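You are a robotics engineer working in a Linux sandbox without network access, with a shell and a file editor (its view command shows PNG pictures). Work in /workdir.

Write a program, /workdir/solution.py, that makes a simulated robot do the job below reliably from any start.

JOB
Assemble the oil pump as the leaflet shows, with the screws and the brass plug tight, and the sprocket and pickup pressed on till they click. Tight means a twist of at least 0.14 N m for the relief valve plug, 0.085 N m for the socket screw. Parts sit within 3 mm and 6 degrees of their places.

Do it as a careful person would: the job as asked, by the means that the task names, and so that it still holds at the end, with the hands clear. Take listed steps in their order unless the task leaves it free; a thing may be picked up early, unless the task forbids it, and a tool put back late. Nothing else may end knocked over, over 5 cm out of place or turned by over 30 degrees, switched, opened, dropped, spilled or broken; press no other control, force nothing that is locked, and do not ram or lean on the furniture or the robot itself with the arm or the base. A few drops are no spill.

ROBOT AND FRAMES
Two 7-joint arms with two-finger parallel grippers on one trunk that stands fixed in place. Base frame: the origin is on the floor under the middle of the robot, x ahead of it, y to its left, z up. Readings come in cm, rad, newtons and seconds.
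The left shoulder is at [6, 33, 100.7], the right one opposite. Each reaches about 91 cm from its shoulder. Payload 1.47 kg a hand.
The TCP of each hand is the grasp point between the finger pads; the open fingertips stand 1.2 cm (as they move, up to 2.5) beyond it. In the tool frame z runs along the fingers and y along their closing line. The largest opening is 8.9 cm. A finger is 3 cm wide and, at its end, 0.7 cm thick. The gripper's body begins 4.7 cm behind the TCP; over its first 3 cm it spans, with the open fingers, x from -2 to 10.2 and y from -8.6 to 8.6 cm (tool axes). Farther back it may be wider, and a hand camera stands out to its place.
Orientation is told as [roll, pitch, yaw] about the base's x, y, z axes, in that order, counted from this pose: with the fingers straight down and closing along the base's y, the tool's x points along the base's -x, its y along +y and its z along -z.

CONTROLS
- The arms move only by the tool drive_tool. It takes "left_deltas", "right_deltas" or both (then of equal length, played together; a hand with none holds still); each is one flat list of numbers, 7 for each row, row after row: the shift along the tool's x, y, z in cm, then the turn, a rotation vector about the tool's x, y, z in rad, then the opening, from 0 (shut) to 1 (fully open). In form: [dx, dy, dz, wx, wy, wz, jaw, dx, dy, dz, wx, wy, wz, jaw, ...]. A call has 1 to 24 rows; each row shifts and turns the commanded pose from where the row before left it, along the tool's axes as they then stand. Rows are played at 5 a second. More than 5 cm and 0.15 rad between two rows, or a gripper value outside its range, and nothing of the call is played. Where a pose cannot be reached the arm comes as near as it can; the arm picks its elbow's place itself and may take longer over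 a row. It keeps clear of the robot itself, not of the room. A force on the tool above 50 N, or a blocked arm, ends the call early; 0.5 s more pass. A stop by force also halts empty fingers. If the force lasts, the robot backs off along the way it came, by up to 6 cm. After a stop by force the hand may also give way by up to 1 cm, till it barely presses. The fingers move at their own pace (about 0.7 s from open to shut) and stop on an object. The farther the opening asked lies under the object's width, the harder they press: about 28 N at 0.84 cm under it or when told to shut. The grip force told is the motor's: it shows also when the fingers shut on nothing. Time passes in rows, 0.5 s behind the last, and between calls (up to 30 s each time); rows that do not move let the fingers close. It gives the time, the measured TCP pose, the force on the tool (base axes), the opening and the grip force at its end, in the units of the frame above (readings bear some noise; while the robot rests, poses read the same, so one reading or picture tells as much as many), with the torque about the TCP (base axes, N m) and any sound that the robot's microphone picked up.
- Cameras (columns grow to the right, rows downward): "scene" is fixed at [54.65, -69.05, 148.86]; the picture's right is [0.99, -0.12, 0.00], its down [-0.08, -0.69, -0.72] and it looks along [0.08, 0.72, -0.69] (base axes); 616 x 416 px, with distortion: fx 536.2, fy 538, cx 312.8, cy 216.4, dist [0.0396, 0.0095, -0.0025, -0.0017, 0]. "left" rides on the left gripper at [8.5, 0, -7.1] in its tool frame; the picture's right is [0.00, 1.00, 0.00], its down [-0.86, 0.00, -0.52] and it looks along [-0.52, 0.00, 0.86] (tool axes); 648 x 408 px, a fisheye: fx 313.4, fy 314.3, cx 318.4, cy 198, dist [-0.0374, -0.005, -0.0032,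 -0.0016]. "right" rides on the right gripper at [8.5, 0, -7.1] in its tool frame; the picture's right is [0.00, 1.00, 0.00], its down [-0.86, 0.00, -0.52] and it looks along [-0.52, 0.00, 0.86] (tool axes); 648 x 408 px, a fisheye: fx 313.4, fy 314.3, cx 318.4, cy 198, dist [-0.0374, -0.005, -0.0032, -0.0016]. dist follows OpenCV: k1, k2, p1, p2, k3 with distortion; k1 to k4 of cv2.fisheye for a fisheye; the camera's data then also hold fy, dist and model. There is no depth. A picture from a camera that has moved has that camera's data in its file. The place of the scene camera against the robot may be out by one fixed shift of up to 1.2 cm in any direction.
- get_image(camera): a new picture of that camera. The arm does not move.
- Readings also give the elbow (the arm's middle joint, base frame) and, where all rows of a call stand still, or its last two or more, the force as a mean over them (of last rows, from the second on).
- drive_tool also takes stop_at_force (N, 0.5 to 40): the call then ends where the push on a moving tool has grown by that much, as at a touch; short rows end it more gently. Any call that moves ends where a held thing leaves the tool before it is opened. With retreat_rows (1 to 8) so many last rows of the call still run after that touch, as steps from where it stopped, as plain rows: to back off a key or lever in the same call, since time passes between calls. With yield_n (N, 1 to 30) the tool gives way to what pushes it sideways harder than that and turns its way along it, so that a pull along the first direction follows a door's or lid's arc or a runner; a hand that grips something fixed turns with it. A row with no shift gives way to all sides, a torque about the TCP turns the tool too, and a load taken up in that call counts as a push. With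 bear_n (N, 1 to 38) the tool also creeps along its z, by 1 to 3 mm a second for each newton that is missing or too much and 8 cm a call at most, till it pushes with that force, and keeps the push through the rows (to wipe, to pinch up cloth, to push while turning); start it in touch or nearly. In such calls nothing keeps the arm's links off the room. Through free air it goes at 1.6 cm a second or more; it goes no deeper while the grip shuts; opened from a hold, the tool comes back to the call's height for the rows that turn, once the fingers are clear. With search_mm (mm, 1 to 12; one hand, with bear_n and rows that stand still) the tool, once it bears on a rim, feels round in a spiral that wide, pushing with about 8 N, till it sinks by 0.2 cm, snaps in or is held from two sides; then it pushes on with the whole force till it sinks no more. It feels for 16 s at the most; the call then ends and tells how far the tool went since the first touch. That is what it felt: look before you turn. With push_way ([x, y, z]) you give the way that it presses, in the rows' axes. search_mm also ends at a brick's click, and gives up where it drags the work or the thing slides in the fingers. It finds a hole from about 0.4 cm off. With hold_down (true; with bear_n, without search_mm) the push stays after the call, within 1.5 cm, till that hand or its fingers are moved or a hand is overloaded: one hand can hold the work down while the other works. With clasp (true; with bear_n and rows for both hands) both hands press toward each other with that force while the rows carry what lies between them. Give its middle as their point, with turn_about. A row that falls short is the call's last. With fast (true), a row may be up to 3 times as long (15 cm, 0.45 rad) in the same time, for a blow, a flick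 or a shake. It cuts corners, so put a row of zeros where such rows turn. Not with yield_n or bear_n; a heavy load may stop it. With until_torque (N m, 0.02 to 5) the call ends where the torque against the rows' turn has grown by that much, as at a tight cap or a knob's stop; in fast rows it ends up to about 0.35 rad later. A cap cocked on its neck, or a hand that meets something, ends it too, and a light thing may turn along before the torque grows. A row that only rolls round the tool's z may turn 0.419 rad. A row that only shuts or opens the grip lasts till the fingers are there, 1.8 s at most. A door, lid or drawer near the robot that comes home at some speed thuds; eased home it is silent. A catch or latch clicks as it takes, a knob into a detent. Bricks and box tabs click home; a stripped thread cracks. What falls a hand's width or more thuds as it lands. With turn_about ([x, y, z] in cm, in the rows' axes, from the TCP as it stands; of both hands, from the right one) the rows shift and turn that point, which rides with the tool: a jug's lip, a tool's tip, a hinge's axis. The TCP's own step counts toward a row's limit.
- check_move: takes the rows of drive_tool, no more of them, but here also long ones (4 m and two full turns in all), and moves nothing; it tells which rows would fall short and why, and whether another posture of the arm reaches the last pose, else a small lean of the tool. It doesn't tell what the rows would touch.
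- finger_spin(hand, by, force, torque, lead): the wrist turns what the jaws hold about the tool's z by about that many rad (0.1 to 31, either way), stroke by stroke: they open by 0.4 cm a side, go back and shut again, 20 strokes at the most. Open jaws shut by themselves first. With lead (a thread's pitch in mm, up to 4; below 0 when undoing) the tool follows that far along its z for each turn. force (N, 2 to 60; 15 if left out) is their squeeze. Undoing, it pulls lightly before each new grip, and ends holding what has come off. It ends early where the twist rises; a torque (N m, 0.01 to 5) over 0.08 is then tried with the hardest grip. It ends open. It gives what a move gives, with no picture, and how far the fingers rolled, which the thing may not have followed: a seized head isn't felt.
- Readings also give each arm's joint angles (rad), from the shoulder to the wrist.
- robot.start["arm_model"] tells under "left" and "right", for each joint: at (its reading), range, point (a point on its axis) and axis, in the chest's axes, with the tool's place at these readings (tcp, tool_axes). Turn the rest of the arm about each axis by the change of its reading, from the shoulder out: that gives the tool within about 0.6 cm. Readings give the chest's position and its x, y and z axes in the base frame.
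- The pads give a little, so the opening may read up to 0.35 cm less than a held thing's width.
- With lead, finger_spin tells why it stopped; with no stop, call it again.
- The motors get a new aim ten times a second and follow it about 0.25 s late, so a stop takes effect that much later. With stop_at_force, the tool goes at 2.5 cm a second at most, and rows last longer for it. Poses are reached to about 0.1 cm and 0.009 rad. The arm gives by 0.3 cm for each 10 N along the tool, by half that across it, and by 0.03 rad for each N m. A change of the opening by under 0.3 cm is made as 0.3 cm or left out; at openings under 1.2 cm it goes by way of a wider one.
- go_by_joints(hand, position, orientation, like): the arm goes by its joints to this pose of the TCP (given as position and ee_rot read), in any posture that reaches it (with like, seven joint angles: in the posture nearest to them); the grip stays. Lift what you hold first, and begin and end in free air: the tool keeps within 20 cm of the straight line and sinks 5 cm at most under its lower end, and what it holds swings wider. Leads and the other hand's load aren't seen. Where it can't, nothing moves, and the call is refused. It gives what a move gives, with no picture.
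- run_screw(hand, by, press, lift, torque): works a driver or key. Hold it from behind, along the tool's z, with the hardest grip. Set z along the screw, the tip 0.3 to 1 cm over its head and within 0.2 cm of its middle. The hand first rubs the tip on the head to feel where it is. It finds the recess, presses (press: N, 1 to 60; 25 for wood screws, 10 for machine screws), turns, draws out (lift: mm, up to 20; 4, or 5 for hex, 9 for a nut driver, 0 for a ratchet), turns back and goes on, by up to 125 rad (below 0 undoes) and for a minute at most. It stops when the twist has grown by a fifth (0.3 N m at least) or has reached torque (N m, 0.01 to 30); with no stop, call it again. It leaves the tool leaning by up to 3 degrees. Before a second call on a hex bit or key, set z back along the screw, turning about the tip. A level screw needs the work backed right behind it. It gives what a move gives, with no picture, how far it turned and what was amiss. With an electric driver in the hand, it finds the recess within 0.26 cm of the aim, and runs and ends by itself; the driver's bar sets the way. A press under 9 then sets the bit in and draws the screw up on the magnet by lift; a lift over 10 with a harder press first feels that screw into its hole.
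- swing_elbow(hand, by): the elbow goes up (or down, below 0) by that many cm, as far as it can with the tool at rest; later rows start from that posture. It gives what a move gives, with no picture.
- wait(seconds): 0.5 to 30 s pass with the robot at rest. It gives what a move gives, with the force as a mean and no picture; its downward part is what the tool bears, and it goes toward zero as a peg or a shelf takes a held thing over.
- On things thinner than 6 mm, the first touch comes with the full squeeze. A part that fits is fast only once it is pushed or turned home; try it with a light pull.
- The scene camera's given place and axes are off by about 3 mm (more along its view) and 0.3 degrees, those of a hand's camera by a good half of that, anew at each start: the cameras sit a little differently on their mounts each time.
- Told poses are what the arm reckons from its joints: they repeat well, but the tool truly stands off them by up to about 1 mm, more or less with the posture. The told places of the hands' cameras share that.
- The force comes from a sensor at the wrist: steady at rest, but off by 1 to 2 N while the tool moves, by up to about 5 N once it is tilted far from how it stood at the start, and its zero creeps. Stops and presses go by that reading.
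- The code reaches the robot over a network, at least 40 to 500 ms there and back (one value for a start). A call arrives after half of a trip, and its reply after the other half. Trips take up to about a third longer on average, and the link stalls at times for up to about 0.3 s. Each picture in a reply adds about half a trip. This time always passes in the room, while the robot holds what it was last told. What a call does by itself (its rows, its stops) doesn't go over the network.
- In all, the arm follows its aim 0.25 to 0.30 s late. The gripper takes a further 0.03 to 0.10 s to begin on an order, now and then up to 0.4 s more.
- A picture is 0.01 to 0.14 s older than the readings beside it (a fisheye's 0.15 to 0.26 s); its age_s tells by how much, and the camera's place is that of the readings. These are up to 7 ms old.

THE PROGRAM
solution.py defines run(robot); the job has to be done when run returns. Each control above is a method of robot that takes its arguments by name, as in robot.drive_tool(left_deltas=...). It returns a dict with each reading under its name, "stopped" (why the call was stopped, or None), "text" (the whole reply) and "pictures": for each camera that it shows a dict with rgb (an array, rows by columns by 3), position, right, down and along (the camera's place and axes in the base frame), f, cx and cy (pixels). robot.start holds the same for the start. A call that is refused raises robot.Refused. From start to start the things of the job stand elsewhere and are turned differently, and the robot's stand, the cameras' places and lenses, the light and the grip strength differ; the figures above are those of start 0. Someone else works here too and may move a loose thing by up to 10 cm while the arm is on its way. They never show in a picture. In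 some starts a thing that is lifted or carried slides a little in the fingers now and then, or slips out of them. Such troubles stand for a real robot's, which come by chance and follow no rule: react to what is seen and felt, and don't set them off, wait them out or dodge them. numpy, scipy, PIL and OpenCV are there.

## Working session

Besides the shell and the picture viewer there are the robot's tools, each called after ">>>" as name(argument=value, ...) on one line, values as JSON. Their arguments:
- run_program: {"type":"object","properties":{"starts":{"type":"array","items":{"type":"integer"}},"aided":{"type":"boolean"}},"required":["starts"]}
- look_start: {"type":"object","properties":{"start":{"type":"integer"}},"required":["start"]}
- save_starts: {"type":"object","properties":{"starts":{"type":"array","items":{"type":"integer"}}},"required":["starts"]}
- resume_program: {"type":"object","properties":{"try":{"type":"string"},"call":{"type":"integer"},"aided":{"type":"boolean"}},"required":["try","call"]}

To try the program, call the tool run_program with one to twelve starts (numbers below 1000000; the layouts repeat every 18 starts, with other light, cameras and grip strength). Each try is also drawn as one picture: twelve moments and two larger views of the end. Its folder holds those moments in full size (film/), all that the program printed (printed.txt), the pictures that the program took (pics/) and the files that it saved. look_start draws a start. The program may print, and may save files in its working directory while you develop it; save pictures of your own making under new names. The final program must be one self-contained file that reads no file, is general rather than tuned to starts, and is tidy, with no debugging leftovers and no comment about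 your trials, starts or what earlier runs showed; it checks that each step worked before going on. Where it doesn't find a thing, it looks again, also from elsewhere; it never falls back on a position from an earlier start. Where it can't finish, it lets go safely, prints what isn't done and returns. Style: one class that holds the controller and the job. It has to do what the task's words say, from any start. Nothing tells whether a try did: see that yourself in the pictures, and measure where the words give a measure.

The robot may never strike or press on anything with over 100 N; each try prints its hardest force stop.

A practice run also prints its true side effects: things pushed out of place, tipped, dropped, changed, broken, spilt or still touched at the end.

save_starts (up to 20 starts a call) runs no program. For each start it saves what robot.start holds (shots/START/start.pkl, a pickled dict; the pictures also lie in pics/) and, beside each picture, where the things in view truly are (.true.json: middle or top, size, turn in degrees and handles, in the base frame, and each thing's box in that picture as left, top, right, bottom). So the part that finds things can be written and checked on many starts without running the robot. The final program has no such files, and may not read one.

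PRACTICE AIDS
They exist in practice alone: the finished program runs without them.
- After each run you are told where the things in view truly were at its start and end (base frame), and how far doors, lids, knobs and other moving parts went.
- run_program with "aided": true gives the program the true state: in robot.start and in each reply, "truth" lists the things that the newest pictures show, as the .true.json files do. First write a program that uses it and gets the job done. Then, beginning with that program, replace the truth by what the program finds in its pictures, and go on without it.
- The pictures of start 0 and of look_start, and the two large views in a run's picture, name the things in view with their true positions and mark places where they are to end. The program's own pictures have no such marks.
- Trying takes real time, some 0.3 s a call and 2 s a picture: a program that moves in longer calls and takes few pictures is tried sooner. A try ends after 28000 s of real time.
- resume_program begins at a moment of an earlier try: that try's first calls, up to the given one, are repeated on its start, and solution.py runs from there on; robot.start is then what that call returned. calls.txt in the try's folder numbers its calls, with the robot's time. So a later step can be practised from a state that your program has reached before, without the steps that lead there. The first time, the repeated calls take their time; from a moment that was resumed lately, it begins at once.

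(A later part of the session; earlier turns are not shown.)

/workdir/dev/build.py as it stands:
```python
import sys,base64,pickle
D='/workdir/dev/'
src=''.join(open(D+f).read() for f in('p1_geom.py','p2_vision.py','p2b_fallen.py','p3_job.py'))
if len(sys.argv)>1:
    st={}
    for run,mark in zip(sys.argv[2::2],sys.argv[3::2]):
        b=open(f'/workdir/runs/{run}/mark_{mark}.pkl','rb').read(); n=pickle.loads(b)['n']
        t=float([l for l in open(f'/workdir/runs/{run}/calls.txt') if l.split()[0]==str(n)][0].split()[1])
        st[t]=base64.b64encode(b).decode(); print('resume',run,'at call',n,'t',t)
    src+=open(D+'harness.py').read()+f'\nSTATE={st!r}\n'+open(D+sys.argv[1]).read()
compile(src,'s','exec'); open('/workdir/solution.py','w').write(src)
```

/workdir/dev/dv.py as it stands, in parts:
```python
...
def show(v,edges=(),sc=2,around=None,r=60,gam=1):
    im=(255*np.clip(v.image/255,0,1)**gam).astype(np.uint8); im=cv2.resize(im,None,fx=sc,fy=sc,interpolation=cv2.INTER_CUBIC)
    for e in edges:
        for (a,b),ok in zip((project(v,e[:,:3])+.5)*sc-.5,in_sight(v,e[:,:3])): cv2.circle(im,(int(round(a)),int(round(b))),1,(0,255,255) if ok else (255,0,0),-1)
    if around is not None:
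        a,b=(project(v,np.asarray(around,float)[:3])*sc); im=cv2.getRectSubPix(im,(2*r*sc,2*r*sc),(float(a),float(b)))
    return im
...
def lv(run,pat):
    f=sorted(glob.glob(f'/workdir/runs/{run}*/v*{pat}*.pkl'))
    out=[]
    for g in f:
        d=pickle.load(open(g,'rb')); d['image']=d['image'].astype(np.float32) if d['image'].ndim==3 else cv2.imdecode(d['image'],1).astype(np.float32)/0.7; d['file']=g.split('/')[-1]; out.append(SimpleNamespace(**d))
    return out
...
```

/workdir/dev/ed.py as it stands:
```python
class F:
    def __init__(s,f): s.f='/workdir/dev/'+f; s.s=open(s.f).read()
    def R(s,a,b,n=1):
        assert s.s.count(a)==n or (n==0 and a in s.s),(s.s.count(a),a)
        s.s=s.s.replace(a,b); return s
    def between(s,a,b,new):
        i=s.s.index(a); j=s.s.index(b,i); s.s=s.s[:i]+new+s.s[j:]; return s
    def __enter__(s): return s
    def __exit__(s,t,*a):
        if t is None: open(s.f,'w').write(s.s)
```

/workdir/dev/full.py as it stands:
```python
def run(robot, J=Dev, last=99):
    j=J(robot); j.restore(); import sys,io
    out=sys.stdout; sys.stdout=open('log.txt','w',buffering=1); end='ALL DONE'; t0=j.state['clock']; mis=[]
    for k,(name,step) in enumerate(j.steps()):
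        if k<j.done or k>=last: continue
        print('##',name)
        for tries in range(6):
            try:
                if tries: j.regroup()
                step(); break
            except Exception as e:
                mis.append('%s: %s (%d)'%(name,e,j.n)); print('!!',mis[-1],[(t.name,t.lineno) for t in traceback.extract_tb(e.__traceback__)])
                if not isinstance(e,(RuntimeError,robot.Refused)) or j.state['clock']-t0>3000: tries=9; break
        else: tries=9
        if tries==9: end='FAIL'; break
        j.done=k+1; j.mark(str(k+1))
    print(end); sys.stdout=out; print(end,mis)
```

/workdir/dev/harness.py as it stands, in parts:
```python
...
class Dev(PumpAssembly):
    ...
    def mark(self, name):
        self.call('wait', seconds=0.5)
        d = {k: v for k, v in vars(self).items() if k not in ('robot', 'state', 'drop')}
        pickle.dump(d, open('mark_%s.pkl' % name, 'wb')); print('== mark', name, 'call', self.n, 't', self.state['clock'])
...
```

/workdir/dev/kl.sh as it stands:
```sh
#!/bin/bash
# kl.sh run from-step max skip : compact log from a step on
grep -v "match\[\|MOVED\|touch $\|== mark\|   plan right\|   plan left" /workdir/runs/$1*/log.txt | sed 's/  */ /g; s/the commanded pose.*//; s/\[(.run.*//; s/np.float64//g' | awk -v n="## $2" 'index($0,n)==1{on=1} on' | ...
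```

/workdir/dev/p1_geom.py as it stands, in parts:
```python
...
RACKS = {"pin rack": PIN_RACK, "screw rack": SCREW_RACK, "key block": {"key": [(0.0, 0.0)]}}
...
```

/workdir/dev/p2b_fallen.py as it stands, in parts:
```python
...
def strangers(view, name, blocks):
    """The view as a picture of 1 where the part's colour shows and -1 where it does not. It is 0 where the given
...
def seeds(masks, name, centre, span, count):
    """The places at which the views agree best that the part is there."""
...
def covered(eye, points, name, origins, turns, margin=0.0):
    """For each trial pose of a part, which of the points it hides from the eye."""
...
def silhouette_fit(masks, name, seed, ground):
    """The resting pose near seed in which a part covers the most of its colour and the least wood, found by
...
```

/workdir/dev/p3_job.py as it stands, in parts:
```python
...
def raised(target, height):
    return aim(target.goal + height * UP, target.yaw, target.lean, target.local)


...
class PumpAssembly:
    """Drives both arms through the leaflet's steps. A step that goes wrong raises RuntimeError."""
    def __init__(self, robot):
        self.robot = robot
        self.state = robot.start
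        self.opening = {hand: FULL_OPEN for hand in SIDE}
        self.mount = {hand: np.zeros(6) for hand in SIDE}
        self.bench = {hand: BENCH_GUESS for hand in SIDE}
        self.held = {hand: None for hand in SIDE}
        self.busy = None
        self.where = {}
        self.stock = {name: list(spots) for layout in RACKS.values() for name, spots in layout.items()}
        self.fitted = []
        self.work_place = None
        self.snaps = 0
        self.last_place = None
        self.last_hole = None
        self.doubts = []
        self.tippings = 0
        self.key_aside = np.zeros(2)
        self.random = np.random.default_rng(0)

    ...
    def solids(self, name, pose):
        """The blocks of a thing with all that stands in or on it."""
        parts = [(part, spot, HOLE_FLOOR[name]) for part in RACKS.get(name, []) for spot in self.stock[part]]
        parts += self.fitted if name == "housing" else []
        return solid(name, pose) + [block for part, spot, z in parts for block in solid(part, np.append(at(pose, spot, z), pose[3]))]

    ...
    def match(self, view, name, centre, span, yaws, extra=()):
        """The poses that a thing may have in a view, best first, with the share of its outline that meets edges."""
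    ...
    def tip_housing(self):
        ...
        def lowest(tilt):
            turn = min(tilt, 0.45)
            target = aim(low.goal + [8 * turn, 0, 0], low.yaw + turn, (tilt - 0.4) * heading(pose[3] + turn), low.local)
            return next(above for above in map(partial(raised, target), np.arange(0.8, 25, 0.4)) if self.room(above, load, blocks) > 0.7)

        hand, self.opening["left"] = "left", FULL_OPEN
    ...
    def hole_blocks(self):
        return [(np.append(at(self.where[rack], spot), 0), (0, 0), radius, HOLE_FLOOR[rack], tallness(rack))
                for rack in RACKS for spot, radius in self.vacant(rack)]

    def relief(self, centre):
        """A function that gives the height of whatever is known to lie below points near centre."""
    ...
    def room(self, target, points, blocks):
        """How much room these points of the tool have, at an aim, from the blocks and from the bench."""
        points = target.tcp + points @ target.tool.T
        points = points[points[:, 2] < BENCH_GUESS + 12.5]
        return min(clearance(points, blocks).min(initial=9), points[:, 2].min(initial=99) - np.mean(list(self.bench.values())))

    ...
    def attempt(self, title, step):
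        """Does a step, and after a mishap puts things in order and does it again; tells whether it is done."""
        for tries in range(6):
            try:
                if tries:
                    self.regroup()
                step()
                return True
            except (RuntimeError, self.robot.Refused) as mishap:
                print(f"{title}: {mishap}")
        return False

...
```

```bash
cd /workdir/dev && for s in 129 140; do echo "=== $s"; W=170 ./kl.sh 045_start$s "plant" 60 0 | grep -v posture; done
```

```text
=== 129
## plant
 grip right key 1.57 [-0.07 0.25 -0.08] [-0.37 0.01 9.82]
 laid [ 56.7 -13. 76.34] pitch 72
PLANTED (82.5, -22)
 round[134] key [ 56.7 -13. 75. ] 0.82 [ 53.56 -13.29 77.38] tilt 69 TRUE None
 round[144] key [ 53.56 -13.29 77.38] 0.73 [ 53.59 -13.24 77.34] tilt 69 TRUE None
 plan_pick right aside -0.0 pitch 0 [0. 0. 1.6] open 5.7 False 4s
 grip right key 1.61 [0.12 0.06 0.14] [8.05 2.18 4.79]
 laid [ 56.7 -13. 78.79] pitch 18
 round[170] key [ 56.7 -13. 75. ] 0.21 [75.44 -8.5 75.61] tilt 82 TRUE None
 round[180] key [ 57. -21. 75.] 0.24 [79.21 -6.72 75.3 ] tilt 157 TRUE None
 round[190] key [57. 0. 75.] 0.60 [ 53.84 -14.72 77.53] tilt 80 TRUE None
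 round[200] key [ 53.84 -14.72 77.53] 0.00
 round[210] key [ 71. -21. 75.] 0.40 [75.62 -5.71 75.31] tilt 159 TRUE None
 round[220] key [75.62 -5.71 75.31] 0.00
 round[230] key [71. 0. 75.] 0.32 [78.68 -7.09 75.33] tilt 161 TRUE None
 round[240] key [57. 20. 75.] 0.00
 round[250] key [71. 20. 75.] 0.48 [83.52 15.58 74.74] tilt 88 TRUE None
 round[260] key [83.52 15.58 74.74] 0.00
KEY BACK
## get
!! get: the key is in the way to the sprocket (264) 
 grip right key 5.53 [-0.15 -0.26 0.54] None
!! get: the right hand did not get hold of the key (293) 
 round[326] key [ 75.46 -26.45 75. ] 0.00
 round[336] key [ 71. -21. 75.] 0.42 [76.51 -8.66 77.38] tilt 69 TRUE None
 round[346] key [76.51 -8.66 77.38] 0.34 [77.39 -4.76 75.39] tilt 172 TRUE None
 round[356] key [ 57. -21. 75.] 0.24 [78.96 -6.53 75.3 ] tilt 157 TRUE None
 round[366] key [71. 0. 75.] 0.32 [78.84 -7.19 75.32] tilt 160 TRUE None
 round[376] key [57. 0. 75.] 0.73 [ 53.8 -14.48 77.56] tilt 90 TRUE None
 round[386] key [ 53.8 -14.48 77.56] 0.76 [ 54.1 -13.63 77.56] tilt 90 TRUE None
 plan_pick right aside 0.0 pitch 60 [0. 0. 1.8] open 2.5 True 3s
 grip right key 1.61 [0.4 0.3 0.44] [ 4.88 -0.01 10.14]
 tip [4.64 0.02 9.96]
 gauged [ 4.88 -0.01 10.14] [4.64 0.02 9.96] at [67.5 -1.13]
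 inserted key block 3.39 of 3.45 calls 4 [ 0.07 -0.01]
!! get: the key is in the way to the sprocket (416) 
 grip right key 1.57 [-0.09 -0.17 0.45] [-0.4 0.04 9.7 ]
 laid [ 56.7 -13. 76.34] pitch 72
 grip right sprocket 2.13 [0.05 0.18 0.52] [-1. 0. 3.29]
 T491[ 0.04 0.01 -0.1 ]t0
 travel right [71.21 -8.96 78.07] 0.01 [0.25 0.09] at [71.25 -8.88 78.28] ((-2.778), array([0.24, 0.09])) [0.347, 0.819, 0.009, 1.471, -0.005, 0.588, -0.007]
!! get: the sprocket slipped out of the right hand (493) 
 round[522] key [71.25 -8.88 75. ] 0.33 [71.47 -9.27 74.73] tilt 87 TRUE None
 round[532] key [71. 0. 75.] 0.00
 round[542] key [ 71. -21. 75.] 0.35 [ 72.66 -10.22 75.39] tilt 170 TRUE None
 round[552] key [57. 0. 75.] 0.83 [ 53.97 -13.21 77.37] tilt 69 TRUE None
 round[562] key [ 53.97 -13.21 77.37] 0.80 [ 53.89 -13.25 77.38] tilt 69 TRUE None
 plan_pick right aside -0.3 pitch 18 [0. 0. 1.8] open 2.5 True 4s
 grip right key 1.61 [-0.04 0.05 0.45] [ 7.35 -0.03 7.86]
 tip [ 7.03 -0. 7.87]
 gauged [ 7.35 -0.03 7.86] [ 7.03 -0. 7.87] at [67.59 -0.93]
 inserted key block 3.38 of 3.45 calls 5 [-0. -0.02]
 round[597] sprocket [ 75.47 -26.49 75. ] 0.56 [71.61 -9.56 74.5 ] tilt 0 TRUE ([71.7, -9.6, 74.8], 0)
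 round[607] sprocket [71.61 -9.56 74.5 ] 0.92 [71.69 -9.58 74.5 ] tilt 0 TRUE ([71.7, -9.6, 74.8], 0)
 grip right sprocket 2.13 [ 0.03 -0.63 0.91] [0.04 0. 3.11]
 T623[-0.09 -0.05 -0.06]t0 i[-0.11 -0.04 3.08]
## key
 excess -0.08
=== 140
## plant
 grip right key 1.56 [-0.23 -0.48 0.31] [-0.39 -0.01 9.84]
 laid [ 56.7 -13. 76.39] pitch 72
PLANTED (82.5, -22)
 round[131] key [ 56.7 -13. 75. ] 0.61 [ 53.52 -12.82 77.36] tilt 69 TRUE None
 round[141] key [ 53.52 -12.82 77.36] 0.71 [ 53.68 -13.2 77.38] tilt 69 TRUE None
 plan_pick right aside -0.0 pitch 0 [0. 0. 1.6] open 5.7 False 3s
 grip right key 1.6 [-0.36 -0.63 0.01] [8.07 2.16 4.71]
 laid [ 56.7 -13. 78.83] pitch 18
 round[168] key [ 56.7 -13. 75. ] 0.49 [ 53.45 -13.74 77.41] tilt 69 TRUE None
 round[178] key [ 53.45 -13.74 77.41] 0.63 [ 53.75 -13.38 77.6 ] tilt 90 TRUE None
 plan_pick right aside 0.6 pitch 60 [0. 0. 1.8] open 2.5 True 4s
 grip right key 2.3 [-0.4 -0.84 -0.08] [ 4.9 -0.01 10.13]
 tip None
 gauged [ 4.9 -0.01 10.13] [ 5.81 -0.02 11.69] at [67.57 -0.96]
 inserted key block 3.49 of 3.45 calls 6 [-0.01 0. ]
KEY BACK
## get
!! get: the key is in the way to the sprocket (207) 
 grip right key 5.54 [-0.32 -0.85 -0.12] None
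!! get: the right hand did not get hold of the key (236) 
 round[269] key [ 75.58 -26.5 75. ] 0.80 [ 73.69 -26.8 78.74] tilt 90 TRUE None
 round[279] key [ 73.69 -26.8 78.74] 0.82 [ 73.65 -26.8 78.75] tilt 90 TRUE None
 plan_pick right aside 0.1 pitch 0 [0. 0. 1.12] open 8.0 False 1s
 grip right key 7.22 [ 0.26 -0.82 0. ] [-9.58 0.01 1.18]
 laid [ 56.7 -13. 74.88] pitch 0
 round[306] key [ 56.7 -13. 75. ] 0.84 [ 53.08 -12.28 74.8 ] tilt 90 TRUE None
 round[316] key [ 53.08 -12.28 74.8 ] 0.80 [ 53.1 -12.4 74.8] tilt 90 TRUE None
 plan_pick right aside -0.6 pitch 30 [-0.7 0. 1.12] open 8.0 True 4s
 grip right key 7.22 [-0.64 -1.23 4.37] [ 7.57 -0.03 5.95]
 [329 696s] drive_tool {'heard': 'thud'}
 laid [ 56.7 -13. 75.49] pitch 18
 round[343] key [ 56.7 -13. 75. ] 0.84 [ 53.14 -13.43 74.81] tilt 91 TRUE None
 round[353] key [ 53.14 -13.43 74.81] 0.81 [ 53.12 -13.52 74.8 ] tilt 90 TRUE None
 plan_pick right aside -0.3 pitch 60 [-1.05 0. 1.12] open 8.0 True 3s
 grip right key 7.22 [-0.28 -1.34 2.66] [ 3.72 -0.04 9.44]
 tip [3.52 0.08 9.33]
 gauged [ 3.72 -0.04 9.44] [3.52 0.08 9.33] at [67.54 -0.91]
 inserted key block 3.38 of 3.45 calls 4 [0.05 0.04]
!! get: the key is in the way to the sprocket (379) 
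 grip right key 1.56 [ 0.2 -0.79 0.07] [-0.48 -0.01 9.74]
 laid [ 56.7 -13. 76.39] pitch 72
 grip right sprocket 2.18 [ 0.28 -0.43 0.05] [-1.25 -0. 3.32]
 T434[-0.04 0.02 -0.08]t0
 round[451] key [ 56.7 -13. 75. ] 0.81 [ 54.09 -13.05 77.42] tilt 69 TRUE None
 round[461] key [ 54.09 -13.05 77.42] 0.79 [ 54.13 -13.02 77.42] tilt 69 TRUE None
 plan_pick right aside -0.3 pitch 45 [0. 0. 1.8] open 2.5 True 3s
 grip right key 1.6 [ 0.4 -0.52 0.46] [ 3.94 -0. 10.49]
 tip [ 3.67 0.05 10.4 ]
 gauged [ 3.94 -0. 10.49] [ 3.67 0.05 10.4 ] at [67.55 -0.69]
 inserted key block 3.35 of 3.45 calls 9 [-0.03 -0.01]
 grip right sprocket 2.18 [ 0.54 -0.88 0.11] [-0.04 -0. 2.97]
 T502[ 0.01 -0.06 0.01]t0 i[0.04 0.01 2.96]
## key
 excess -0.04
## clear
ALL DONE
```

```bash
cd /workdir/dev && W=170 ./kl.sh 045_start138 "get" 50 0 | grep -v posture
```

```text
## get
!! get: the key is in the way to the sprocket (189) 
 grip right key 1.56 [ 0.09 -0.08 -0.27] [-0.4 0.01 9.77]
 laid [56.7 -8. 76.39] pitch 72
 grip right sprocket 2.13 [ 0.13 -0.05 0.07] [-1.02 -0. 3.31]
 T240[-0.04 -0.03 -0.15]t0
 round[257] key [56.7 -8. 75. ] 0.78 [54.34 -6.48 77.42] tilt 69 TRUE None
 round[267] key [54.34 -6.48 77.42] 0.77 [54.38 -6.51 77.42] tilt 69 TRUE None
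 plan_pick right aside 2.0 pitch -18 [0. 0. 1.8] open 2.5 True 6s
 grip right key 1.59 [ 0.15 0.01 -0.39] [-7.37 -0.02 7.8 ]
 tip [-8.16 1.17 6.44]
 gauged [-7.37 -0.02 7.8 ] [-8.16 1.17 6.44] at [68.55 -2.96]
 p3.97 p3.95 p3.95 p3.95 p3.97
 tip [-8.85 1.89 5.54]
 gauged [-8.16 1.17 6.44] [-8.85 1.89 5.54] at [68.15 -2.31]
 inserted key block 3.39 of 3.45 calls 44 [0.02 0.07]
 [333 636s] drive_tool {'heard': 'thud'}
 grip right sprocket 2.19 [ 0.23 0. -0.25] [-0.02 0. 3.06]
 T342[-0.06 -0.04 0.02]t0 i[ 0.01 -0.08 3.04]
## key
 excess -0.47
!! key: the key is not in its block (360) 
 round[394] key [ 73.44 -17.91 75. ] 0.80 [ 80.05 -21.78 74.81] tilt 90 TRUE None
 round[404] key [ 80.05 -21.78 74.81] 0.71 [ 80.14 -21.81 74.81] tilt 90 TRUE None
 plan_pick right aside -0.1 pitch 18 [-0.7 0. 1.12] open 8.0 False 1s
 grip right key 7.2 [1.39 0.38 2.21] [-9.79 -0.02 -1.83]
 [418 802s] drive_tool {'heard': 'thud'}
 laid [56.7 -8. 76.49] pitch 45
 round[432] key [56.7 -8. 75. ] 0.71 [53.58 -5.9 74.77] tilt 87 TRUE None
 round[442] key [53.58 -5.9 74.77] 0.68 [53.65 -5.83 74.77] tilt 87 TRUE None
 plan_pick right aside -1.0 pitch 72 [-1.05 0. 1.37] open 8.0 True 3s
 grip right key 7.2 [ 0.47 -0.08 -0.09] [ 1.47 -0.01 10.69]
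 tip [ 1.79 -0.12 10.39]
 gauged [ 1.47 -0.01 10.69] [ 1.79 -0.12 10.39] at [67.04 -1.17]
 inserted key block 3.37 of 3.45 calls 4 [-0.06 -0.01]
 excess -0.08
## clear
ALL DONE
```

```bash
cd /workdir/dev && sed -n 30,60p dv.py; ls ../runs/045_start129/ | grep "^v0\(18\|19\|20\)" | tr '\n' ' '; cat > t5.py <<'E'
from dv import *
ims=[];ms=[]
for n in ('0194','0197','0200'):
    for v in lv('045_start129',n):
        j=PumpAssembly(SimpleNamespace(start={})); j.where=v.where; j.stock=v.stock; j.fitted=v.fitted
        known = j.hole_blocks() + [block for thing, pose in j.where.items() for block in j.solids(thing, pose)[thing in RACKS:]]
        m=strangers(v,'key',known); ms.append(m)
        ims+= [show(v,sc=1), np.repeat(((m.image+1)*127).astype(np.uint8)[...,None],3,2)]
cv2.imwrite('v.png',np.vstack([np.hstack(ims[k:k+2]) for k in range(0,len(ims),2)])[...,::-1])
print(seeds(ms,'key',np.array([53.84,-14.72,77.53]),3.0,2))
E
python3 t5.py
```

```text
    out=[]
    for g in f:
        d=pickle.load(open(g,'rb')); d['image']=d['image'].astype(np.float32) if d['image'].ndim==3 else cv2.imdecode(d['image'],1).astype(np.float32)/0.7; d['file']=g.split('/')[-1]; out.append(SimpleNamespace(**d))
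    return out
def tipview(v,sc=4,r=70,gam=0.7,edges=(),z=2.8):
    im=show(v,edges,sc,v.tcp+v.tool@np.array([0,0,z]),r,gam); cv2.putText(im,v.file[:-4],(4,16),0,0.55,(255,255,0),1); return im
v0180_round17 key.pkl v0184_round17 key.pkl v0187_round17 key.pkl v0190_round17 key.pkl v0194_round9 key.pkl v0197_round9 key.pkl v0200_round9 key.pkl v0204_round17 key.pkl v0207_round17 key.pkl [array([ 53.44, -13.92,  78.  ])]
```

View /workdir/dev/v.png

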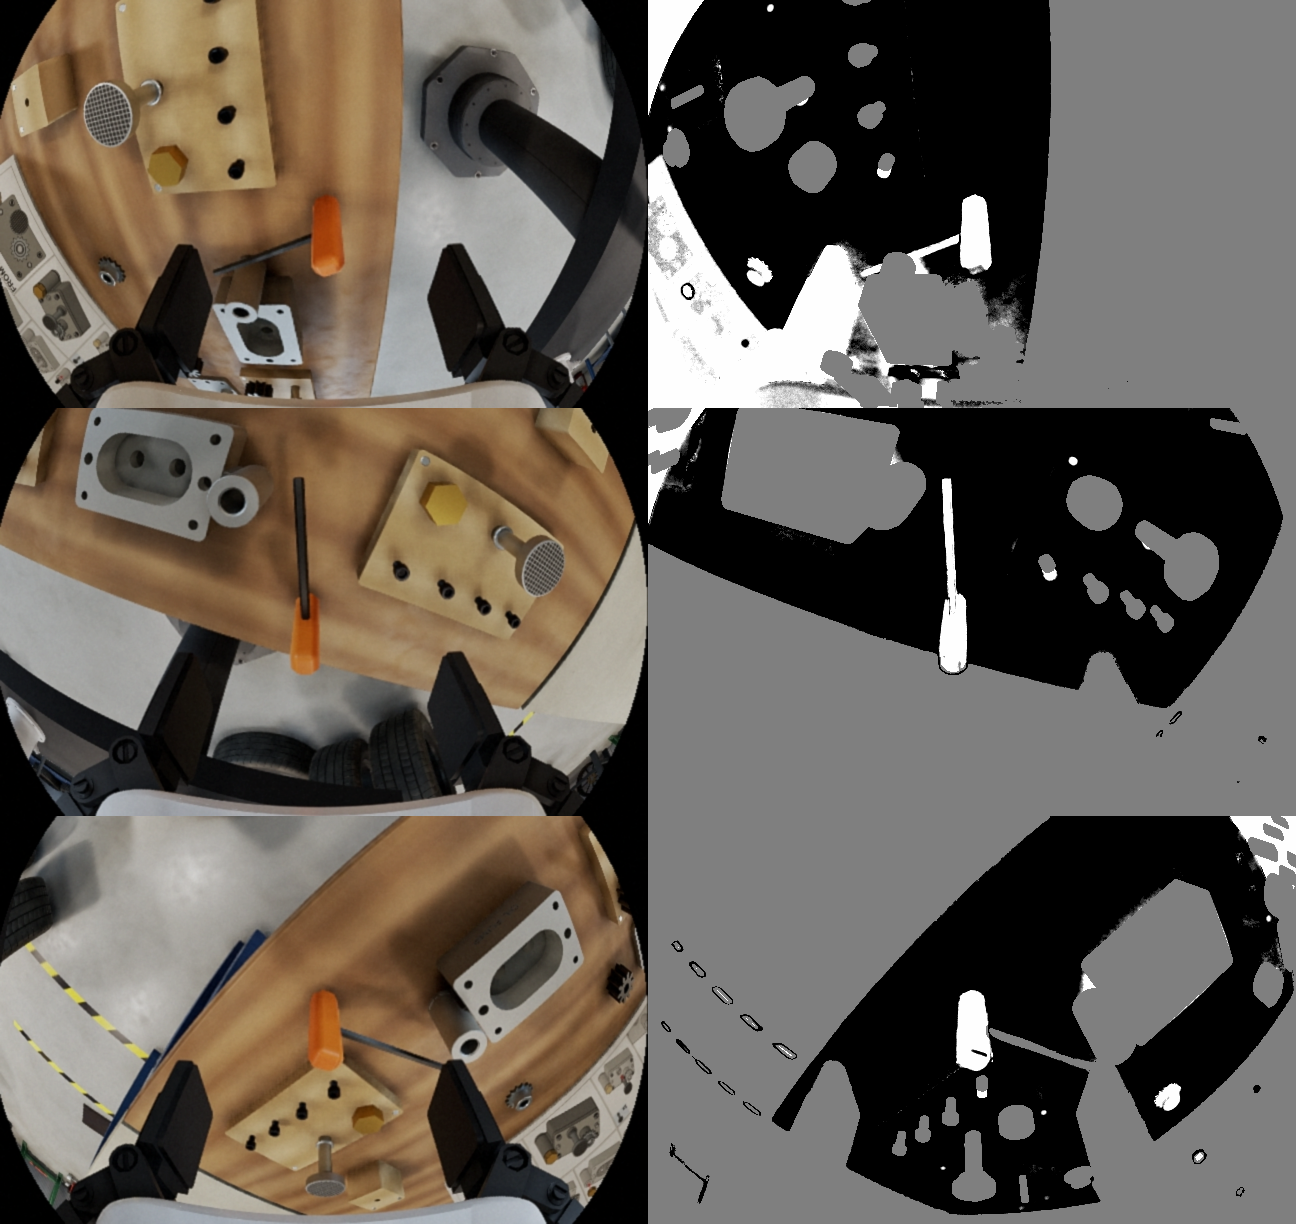

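```bash
cd /workdir/dev && nproc && cat > t6.py <<'E'
import os; os.environ['OMP_NUM_THREADS']='1'; os.environ['OPENBLAS_NUM_THREADS']='1'
from dv import *
import re
from multiprocessing import Pool
def cases():
    out=[]
    for run in sys.argv[1].split(','):
      for d in sorted(glob.glob(f'/workdir/runs/{run}*')):
        for l in open(d+'/log.txt'):
            m=re.match(r'\s+round\[(\d+)\] ([a-z ]+) \[([^]]*)\] ([0-9.]+)(.*)',l)
            if m and re.match(sys.argv[2],m[2]):
                fs=[f for f in sorted(glob.glob(d+'/v*_round*.pkl')) if int(f.split('/')[-1][1:5])<=int(m[1])][-3:]
                out.append((d.split('/')[-1],fs,m[2],np.array(m[3].split(),float),float(m[4]),m[5]))
    return out
def one(c):
    run,fs,name,place,merit,rest=c; ms=[]
    close='round9' in fs[0]
    if not close and merit<0.5: return ''
    for f in fs:
        v=lv(run,f.split('/')[-1][1:5])[0]
        j=PumpAssembly(SimpleNamespace(start={})); j.where=v.where; j.stock=v.stock; j.fitted=v.fitted; j.bench={'left':v.bench,'right':v.bench}
        known = j.hole_blocks() + [block for thing, pose in j.where.items() for block in j.solids(thing, pose)[thing in RACKS:]]
        ms.append(strangers(v,name,known))
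    span=3.0 if close else 16
    st=seeds(ms,name,place,span,int(span/3)+1)
    if not st: return f'{run} {fs[-1][-22:]} no seeds'
    p=max((silhouette_fit(ms,name,s,j.relief(s)) for s in st),key=lambda p:p.merit)
    return '%s %s was %.2f now %.2f %s tilt %.0f | %s'%(run[-3:],fs[-1].split('/')[-1][1:-4],merit,p.merit,p.middle.round(1),np.degrees(np.arccos(p.axes[2,2])),rest[:70])
with Pool(4) as P:
    for r in P.imap(one,cases()):
        if r: print(r,flush=True)
E
cp p2b_fallen.py old/p2b_v33.py; python3 - <<'E'
from ed import F
with F('p2b_fallen.py') as f:
    f.R("""        score = sum(covered(eye, points, name, origins, turns).astype(np.float32) @ values for eye, values in patches)
""","""        score = sum(covered(eye, points, name, origins, turns).astype(np.float32) @ np.maximum(values, 0.8 * spread - 1)
                    for eye, values in patches)
""")
E
time python3 t6.py 045,043_start140 key
```

```text
2
129 0134_round17 key was 0.82 now 0.82 [ 53.6 -13.3  77.3] tilt 69 |  [ 53.56 -13.29  77.38] tilt 69 TRUE None
129 0144_round9 key was 0.73 now 0.81 [ 53.6 -13.2  77.3] tilt 69 |  [ 53.59 -13.24  77.34] tilt 69 TRUE None
129 0190_round17 key was 0.60 now 0.72 [ 53.8 -14.5  77.5] tilt 90 |  [ 53.84 -14.72  77.53] tilt 80 TRUE None
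129 0200_round9 key was 0.00 now 0.76 [ 54.  -13.7  77.5] tilt 90 | 
129 0220_round9 key was 0.00 now 0.34 [75.9 -5.2 75.4] tilt 170 | 
045_start129 9/v0260_round9 key.pkl no seeds
129 0346_round9 key was 0.34 now 0.35 [77.1 -6.1 75.4] tilt 174 |  [77.39 -4.76 75.39] tilt 172 TRUE None
129 0376_round17 key was 0.73 now 0.72 [ 53.8 -14.4  77.5] tilt 90 |  [ 53.8  -14.48  77.56] tilt 90 TRUE None
129 0386_round9 key was 0.76 now 0.61 [ 53.6 -13.2  77.5] tilt 90 |  [ 54.1  -13.63  77.56] tilt 90 TRUE None
129 0552_round17 key was 0.83 now 0.82 [ 54.  -13.3  77.3] tilt 69 |  [ 53.97 -13.21  77.37] tilt 69 TRUE None
129 0562_round9 key was 0.80 now 0.80 [ 53.7 -13.3  77.3] tilt 69 |  [ 53.89 -13.25  77.38] tilt 69 TRUE None
138 0149_round17 key was 0.80 now 0.80 [54.2 -6.3 77.4] tilt 69 |  [54.15 -6.32 77.42] tilt 69 TRUE None
138 0159_round9 key was 0.77 now 0.78 [54.2 -6.2 77.4] tilt 69 |  [54.25 -6.2  77.42] tilt 69 TRUE None
138 0257_round17 key was 0.78 now 0.79 [54.3 -6.4 77.4] tilt 69 |  [54.34 -6.48 77.42] tilt 69 TRUE None
138 0267_round9 key was 0.77 now 0.78 [54.3 -6.4 77.4] tilt 69 |  [54.38 -6.51 77.42] tilt 69 TRUE None
138 0394_round17 key was 0.80 now 0.79 [ 80.2 -21.9  74.8] tilt 91 |  [ 80.05 -21.78  74.81] tilt 90 TRUE None
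138 0404_round9 key was 0.71 now 0.71 [ 80.1 -21.9  74.8] tilt 89 |  [ 80.14 -21.81  74.81] tilt 90 TRUE None
138 0432_round17 key was 0.71 now 0.71 [53.6 -5.9 74.7] tilt 87 |  [53.58 -5.9  74.77] tilt 87 TRUE None
138 0442_round9 key was 0.68 now 0.68 [53.6 -5.8 74.7] tilt 87 |  [53.65 -5.83 74.77] tilt 87 TRUE None
140 0131_round17 key was 0.61 now 0.82 [ 53.6 -13.2  77.4] tilt 69 |  [ 53.52 -12.82  77.36] tilt 69 TRUE None
140 0141_round9 key was 0.71 now 0.79 [ 53.5 -13.2  77.4] tilt 69 |  [ 53.68 -13.2   77.38] tilt 69 TRUE None
140 0178_round9 key was 0.63 now 0.63 [ 53.7 -13.4  77.6] tilt 90 |  [ 53.75 -13.38  77.6 ] tilt 90 TRUE None
140 0269_round17 key was 0.80 now 0.80 [ 73.7 -26.8  78.7] tilt 89 |  [ 73.69 -26.8   78.74] tilt 90 TRUE None
140 0279_round9 key was 0.82 now 0.83 [ 73.6 -26.8  78.7] tilt 90 |  [ 73.65 -26.8   78.75] tilt 90 TRUE None
140 0306_round17 key was 0.84 now 0.84 [ 53.1 -12.3  74.8] tilt 91 |  [ 53.08 -12.28  74.8 ] tilt 90 TRUE None
140 0316_round9 key was 0.80 now 0.79 [ 53.1 -12.4  74.8] tilt 90 |  [ 53.1 -12.4  74.8] tilt 90 TRUE None
140 0343_round17 key was 0.84 now 0.84 [ 53.1 -13.5  74.8] tilt 90 |  [ 53.14 -13.43  74.81] tilt 91 TRUE None
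140 0353_round9 key was 0.81 now 0.80 [ 53.2 -13.5  74.8] tilt 90 |  [ 53.12 -13.52  74.8 ] tilt 90 TRUE None
140 0451_round17 key was 0.81 now 0.82 [ 54.1 -13.1  77.4] tilt 69 |  [ 54.09 -13.05  77.42] tilt 69 TRUE None
140 0461_round9 key was 0.79 now 0.79 [ 54.1 -13.1  77.4] tilt 69 |  [ 54.13 -13.02  77.42] tilt 69 TRUE None
143 0132_round17 key was 0.77 now 0.78 [ 53.6 -13.2  77.3] tilt 69 |  [ 53.61 -13.24  77.38] tilt 69 TRUE None
143 0142_round9 key was 0.78 now 0.79 [ 53.5 -13.2  77.3] tilt 69 |  [ 53.48 -13.21  77.38] tilt 69 TRUE None
143 0236_round17 key was 0.77 now 0.78 [ 53.6 -13.3  77.3] tilt 69 |  [ 53.82 -13.3   77.38] tilt 69 TRUE None
143 0246_round9 key was 0.78 now 0.80 [ 53.7 -13.2  77.3] tilt 69 |  [ 53.71 -13.17  77.38] tilt 69 TRUE None
140 0845_round17 key was 0.80 now 0.81 [ 54.1 -13.3  77.5] tilt 69 |  [ 54.08 -13.37  77.48] tilt 69 TRUE None
140 0855_round9 key was 0.81 now 0.81 [ 54.  -13.3  77.5] tilt 69 |  [ 53.97 -13.34  77.48] tilt 69 TRUE None
real	2m20.867s
user	4m21.180s
sys	0m13.181s
```

```bash
cd /workdir/dev && time python3 t6.py 041,043 "(?!key)" | sed 's/  */ /g; s/| \[[^]]*\]/|/' | cut -c1-150
```

```text
127 0194_round17 drive gear was 0.72 now 0.76 [63.3 7.5 76.5] tilt 31 | tilt 33 TRUE ([63.9, 7.4, 77.2], 31)
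127 0204_round9 drive gear was 0.72 now 0.75 [63.3 7.5 76.5] tilt 33 | tilt 33 TRUE ([63.9, 7.4, 77.2], 31)
041_start127 v0381_round9 dowel.pkl no seeds
127 0410_round17 dowel was 0.57 now 0.56 [60.9 10.1 74.3] tilt 90 | tilt 90 TRUE ([61.0, -0.9, 77.6], 2)
041_start127 v0420_round9 dowel.pkl no seeds
127 0449_round17 dowel was 0.58 now 0.52 [61. 10.1 74.3] tilt 90 | tilt 90 TRUE ([61.0, -0.9, 77.6], 2)
041_start127 v0459_round9 dowel.pkl no seeds
127 0488_round17 dowel was 0.52 now 0.56 [60.9 10.1 74.3] tilt 90 | tilt 90 TRUE ([61.0, -0.9, 77.6], 2)
041_start127 v0498_round9 dowel.pkl no seeds
127 0527_round17 dowel was 0.59 now 0.52 [60.9 10.1 74.3] tilt 90 | tilt 90 TRUE ([61.0, -0.9, 77.6], 2)
041_start127 v0537_round9 dowel.pkl no seeds
129 0927_round17 sprocket was 0.91 now 0.91 [ 73. -16.1 74.4] tilt 0 | tilt 0 TRUE ([73.1, -16.1, 74.8], 0)
129 0937_round9 sprocket was 0.91 now 0.92 [ 73.1 -16. 74.4] tilt 0 | tilt 0 TRUE ([73.1, -16.1, 74.8], 0)
129 1038_round17 sprocket was 0.88 now 0.89 [ 79.4 -17.5 74.4] tilt 0 | tilt 0 TRUE ([79.4, -17.5, 74.8], 0)
129 1048_round9 sprocket was 0.87 now 0.88 [ 79.4 -17.5 74.4] tilt 0 | tilt 0 TRUE ([79.4, -17.5, 74.8], 0)
130 0219_round17 drive gear was 0.83 now 0.90 [63.4 8.2 76. ] tilt 107 | tilt 107 TRUE ([63.5, 7.2, 75.6], 105)
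130 0229_round9 drive gear was 0.77 now 0.84 [63.4 8.2 76. ] tilt 107 | tilt 107 TRUE ([63.5, 7.2, 75.6], 105)
130 0256_round17 drive gear was 0.89 now 0.89 [55.6 7.9 75.9] tilt 90 | tilt 90 TRUE ([54.7, 8.0, 75.8], 90)
130 0266_round9 drive gear was 0.85 now 0.83 [55.6 7.8 75.9] tilt 90 | tilt 90 TRUE ([54.7, 8.0, 75.8], 90)
130 0307_round17 drive gear was 0.60 now 0.52 [64. 14.4 77.5] tilt 0 | tilt 0 TRUE ([64.0, 14.4, 78.2], 0)
130 0317_round9 drive gear was 0.57 now 0.48 [64. 14.4 77.5] tilt 0 | tilt 0 TRUE ([64.0, 14.4, 78.2], 0)
130 0529_round17 spring was 0.69 now 0.69 [62.6 19.1 76.3] tilt 90 | tilt 90 TRUE ([62.3, 19.2, 76.1], 90)
130 0539_round9 spring was 0.74 now 0.75 [62.5 19.2 76.3] tilt 90 | tilt 90 TRUE ([62.3, 19.2, 76.1], 90)
130 0567_round17 spring was 0.76 now 0.76 [64.3 18.9 76.1] tilt 144 | tilt 39 TRUE ([64.4, 18.9, 76.0], 63)
130 0577_round9 spring was 0.78 now 0.77 [64.2 18.9 76.1] tilt 109 | tilt 108 TRUE ([64.4, 18.9, 76.0], 63)
131 0286_round9 dowel was 0.47 now 0.47 [59. 23. 75.9] tilt 0 | tilt 0 TRUE ([59.0, 23.0, 75.9], 0)
135 0142_round17 idler gear was 0.78 now 0.77 [67.1 7.6 75. ] tilt 180 | tilt 0 TRUE ([67.1, 7.5, 75.1], 0)
135 0152_round9 idler gear was 0.77 now 0.75 [67. 7.5 75. ] tilt 0 | tilt 0 TRUE ([67.1, 7.5, 75.1], 0)
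135 0444_round17 plug was 0.88 now 0.88 [ 63.9 -18.7 76.3] tilt 180 | tilt 180 TRUE ([63.9, -18.7, 75.8], 0)
135 0454_round9 plug was 0.84 now 0.84 [ 63.9 -18.7 76.3] tilt 180 | tilt 180 TRUE ([63.9, -18.7, 75.8], 0)
135 0705_round17 screw was 0.71 now 0.71 [52.3 -8.1 74.3] tilt 82 | tilt 82 TRUE ([52.1, -8.1, 74.4], 80)
135 0715_round9 screw was 0.82 now 0.83 [52.3 -8.1 74.3] tilt 82 | tilt 82 TRUE ([52.1, -8.1, 74.4], 80)
135 0742_round17 screw was 0.76 now 0.77 [52.2 -8. 74.3] tilt 82 | tilt 82 TRUE ([52.5, -8.1, 74.4], 81)
135 0752_round9 screw was 0.83 now 0.83 [52.2 -8. 74.3] tilt 82 | tilt 82 TRUE ([52.5, -8.1, 74.4], 81)
136 0125_round17 idler gear was 0.82 now 0.80 [69.7 3.5 75.3] tilt 0 | tilt 0 TRUE ([69.8, 3.4, 75.1], 180)
136 0135_round9 idler gear was 0.77 now 0.75 [69.7 3.4 75.3] tilt 0 | tilt 180 TRUE ([69.8, 3.4, 75.1], 180)
137 0291_round17 dowel was 0.78 now 0.78 [62. 13.1 76. ] tilt 90 | tilt 90 TRUE ([62.0, 13.0, 75.9], 90)
137 0301_round9 dowel was 0.73 now 0.73 [62. 13.1 75.9] tilt 90 | tilt 90 TRUE ([62.0, 13.0, 75.9], 90)
137 0338_round17 dowel was 0.78 now 0.79 [59.7 20.7 76. ] tilt 90 | tilt 90 TRUE ([59.8, 20.6, 75.9], 90)
137 0348_round9 dowel was 0.71 now 0.71 [59.7 20.7 76. ] tilt 90 | tilt 90 TRUE ([59.8, 20.6, 75.9], 90)
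137 0744_round9 screw was 0.58 now 0.59 [ 58.8 -28.7 76.1] tilt 1 | tilt 16 TRUE ([58.9, -28.8, 75.8], 9)
138 0163_round17 idler gear was 0.76 now 0.76 [ 58.3 -11.8 75.7] tilt 90 | tilt 90 TRUE ([58.3, -12.0, 75.1], 0)
138 0173_round9 idler gear was 0.75 now 0.73 [ 58.3 -11.9 75. ] tilt 180 | tilt 0 TRUE ([58.3, -12.0, 75.1], 0)
138 1005_round17 pickup was 0.81 now 0.80 [ 64. -23.9 79.1] tilt 0 | tilt 0 TRUE ([63.9, -23.9, 77.9], 0)
138 1015_round9 pickup was 0.75 now 0.74 [ 63.9 -23.9 79.1] tilt 0 | tilt 0 TRUE ([63.9, -23.9, 77.9], 0)
140 0490_round9 screw was 0.56 now 0.55 [ 59. -18.1 76.1] tilt 0 | tilt 0 TRUE ([58.9, -18.1, 75.8], 0)
140 1019_round17 sprocket was 0.92 now 0.92 [ 69.7 -14.6 74.6] tilt 0 | tilt 0 TRUE ([69.7, -14.6, 74.8], 0)
140 1029_round9 sprocket was 0.91 now 0.92 [ 69.7 -14.6 74.6] tilt 0 | tilt 0 TRUE ([69.7, -14.6, 74.8], 0)
141 0143_round17 idler gear was 0.81 now 0.80 [71.9 12.6 75.2] tilt 0 | tilt 180 TRUE ([72.0, 12.6, 75.1], 0)
141 0153_round9 idler gear was 0.79 now 0.78 [71.9 12.6 75.2] tilt 0 | tilt 180 TRUE ([72.0, 12.6, 75.1], 0)
141 0943_round17 sprocket was 0.93 now 0.93 [ 73.7 -10.3 74.6] tilt 0 | tilt 0 TRUE ([73.6, -10.3, 74.8], 0)
141 0953_round9 sprocket was 0.95 now 0.94 [ 73.7 -10.3 74.6] tilt 0 | tilt 0 TRUE ([73.6, -10.3, 74.8], 0)
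142 0919_round17 pickup was 0.65 now 0.65 [ 62.1 -14.5 75.9] tilt 98 | tilt 97 TRUE ([62.1, -15.8, 76.1], 98)
142 0929_round9 pickup was 0.71 now 0.71 [ 62. -14.4 75.9] tilt 96 | tilt 96 TRUE ([62.1, -15.8, 76.1], 98)
142 0968_round17 pickup was 0.78 now 0.78 [ 63.9 -23.9 79.2] tilt 0 | tilt 0 TRUE ([63.9, -24.0, 77.9], 0)
142 0978_round9 pickup was 0.75 now 0.74 [ 63.9 -24. 79.2] tilt 0 | tilt 0 TRUE ([63.9, -24.0, 77.9], 0)
145 0140_round17 idler gear was 0.81 now 0.80 [76.5 -2.3 75.2] tilt 0 | tilt 180 TRUE ([76.5, -2.2, 75.1], 0)
145 0150_round9 idler gear was 0.72 now 0.72 [76.4 -2.2 75.2] tilt 0 | tilt 180 TRUE ([76.5, -2.2, 75.1], 0)
145 0507_round17 cover was 0.96 now 0.96 [72.9 12.2 74.5] tilt 0 | tilt 0 TRUE ([72.9, 12.1, 75.3], 0)
145 0517_round9 cover was 0.96 now 0.95 [72.9 12.2 74.5] tilt 0 | tilt 0 TRUE ([72.9, 12.1, 75.3], 0)
real	3m23.694s
user	4m38.284s
sys	0m32.900s
```

```bash
cd /workdir/dev && python3 - <<'E'
from ed import F
with F('p3_job.py') as f:
    f.R("""            return next(above for above in map(partial(raised, target), np.arange(0.8, 25, 0.4)) if self.room(above, load, blocks) > 0.7)
""","""            return raised(target, next((rise for rise in np.arange(0.8, 25, 0.4) if self.room(raised(target, rise), load, blocks) > 0.7), 25))
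""")
    f.R("""        self.state = robot.start
""","""        self.state = robot.start
        self.mishaps = (RuntimeError, LookupError, ValueError, robot.Refused)
""")
s=open('p3_job.py').read().replace("except (RuntimeError, self.robot.Refused) as mishap","except self.mishaps as mishap"); open('p3_job.py','w').write(s)
with F('p2b_fallen.py') as f:
    f.R("""    breeding trial poses.\"\"\"""","""    breeding trial poses. Wood counts for little at first, so that a thin part is not lost.\"\"\"""")
with F('harness.py') as f:
    f.R("('robot', 'state', 'drop')","('robot', 'state', 'drop', 'mishaps')")
E
sed -i "s/PumpAssembly(SimpleNamespace(start={}))/PumpAssembly(SimpleNamespace(start={},Refused=Exception))/" *.py; grep -n "mishaps" p3_job.py; cp p3_job.py old/p3_v34.py; python3 build.py full.py
```

```text
131:        self.mishaps = (RuntimeError, LookupError, ValueError, robot.Refused)
1349:            except self.mishaps as mishap:
1361:        except self.mishaps as mishap:
```

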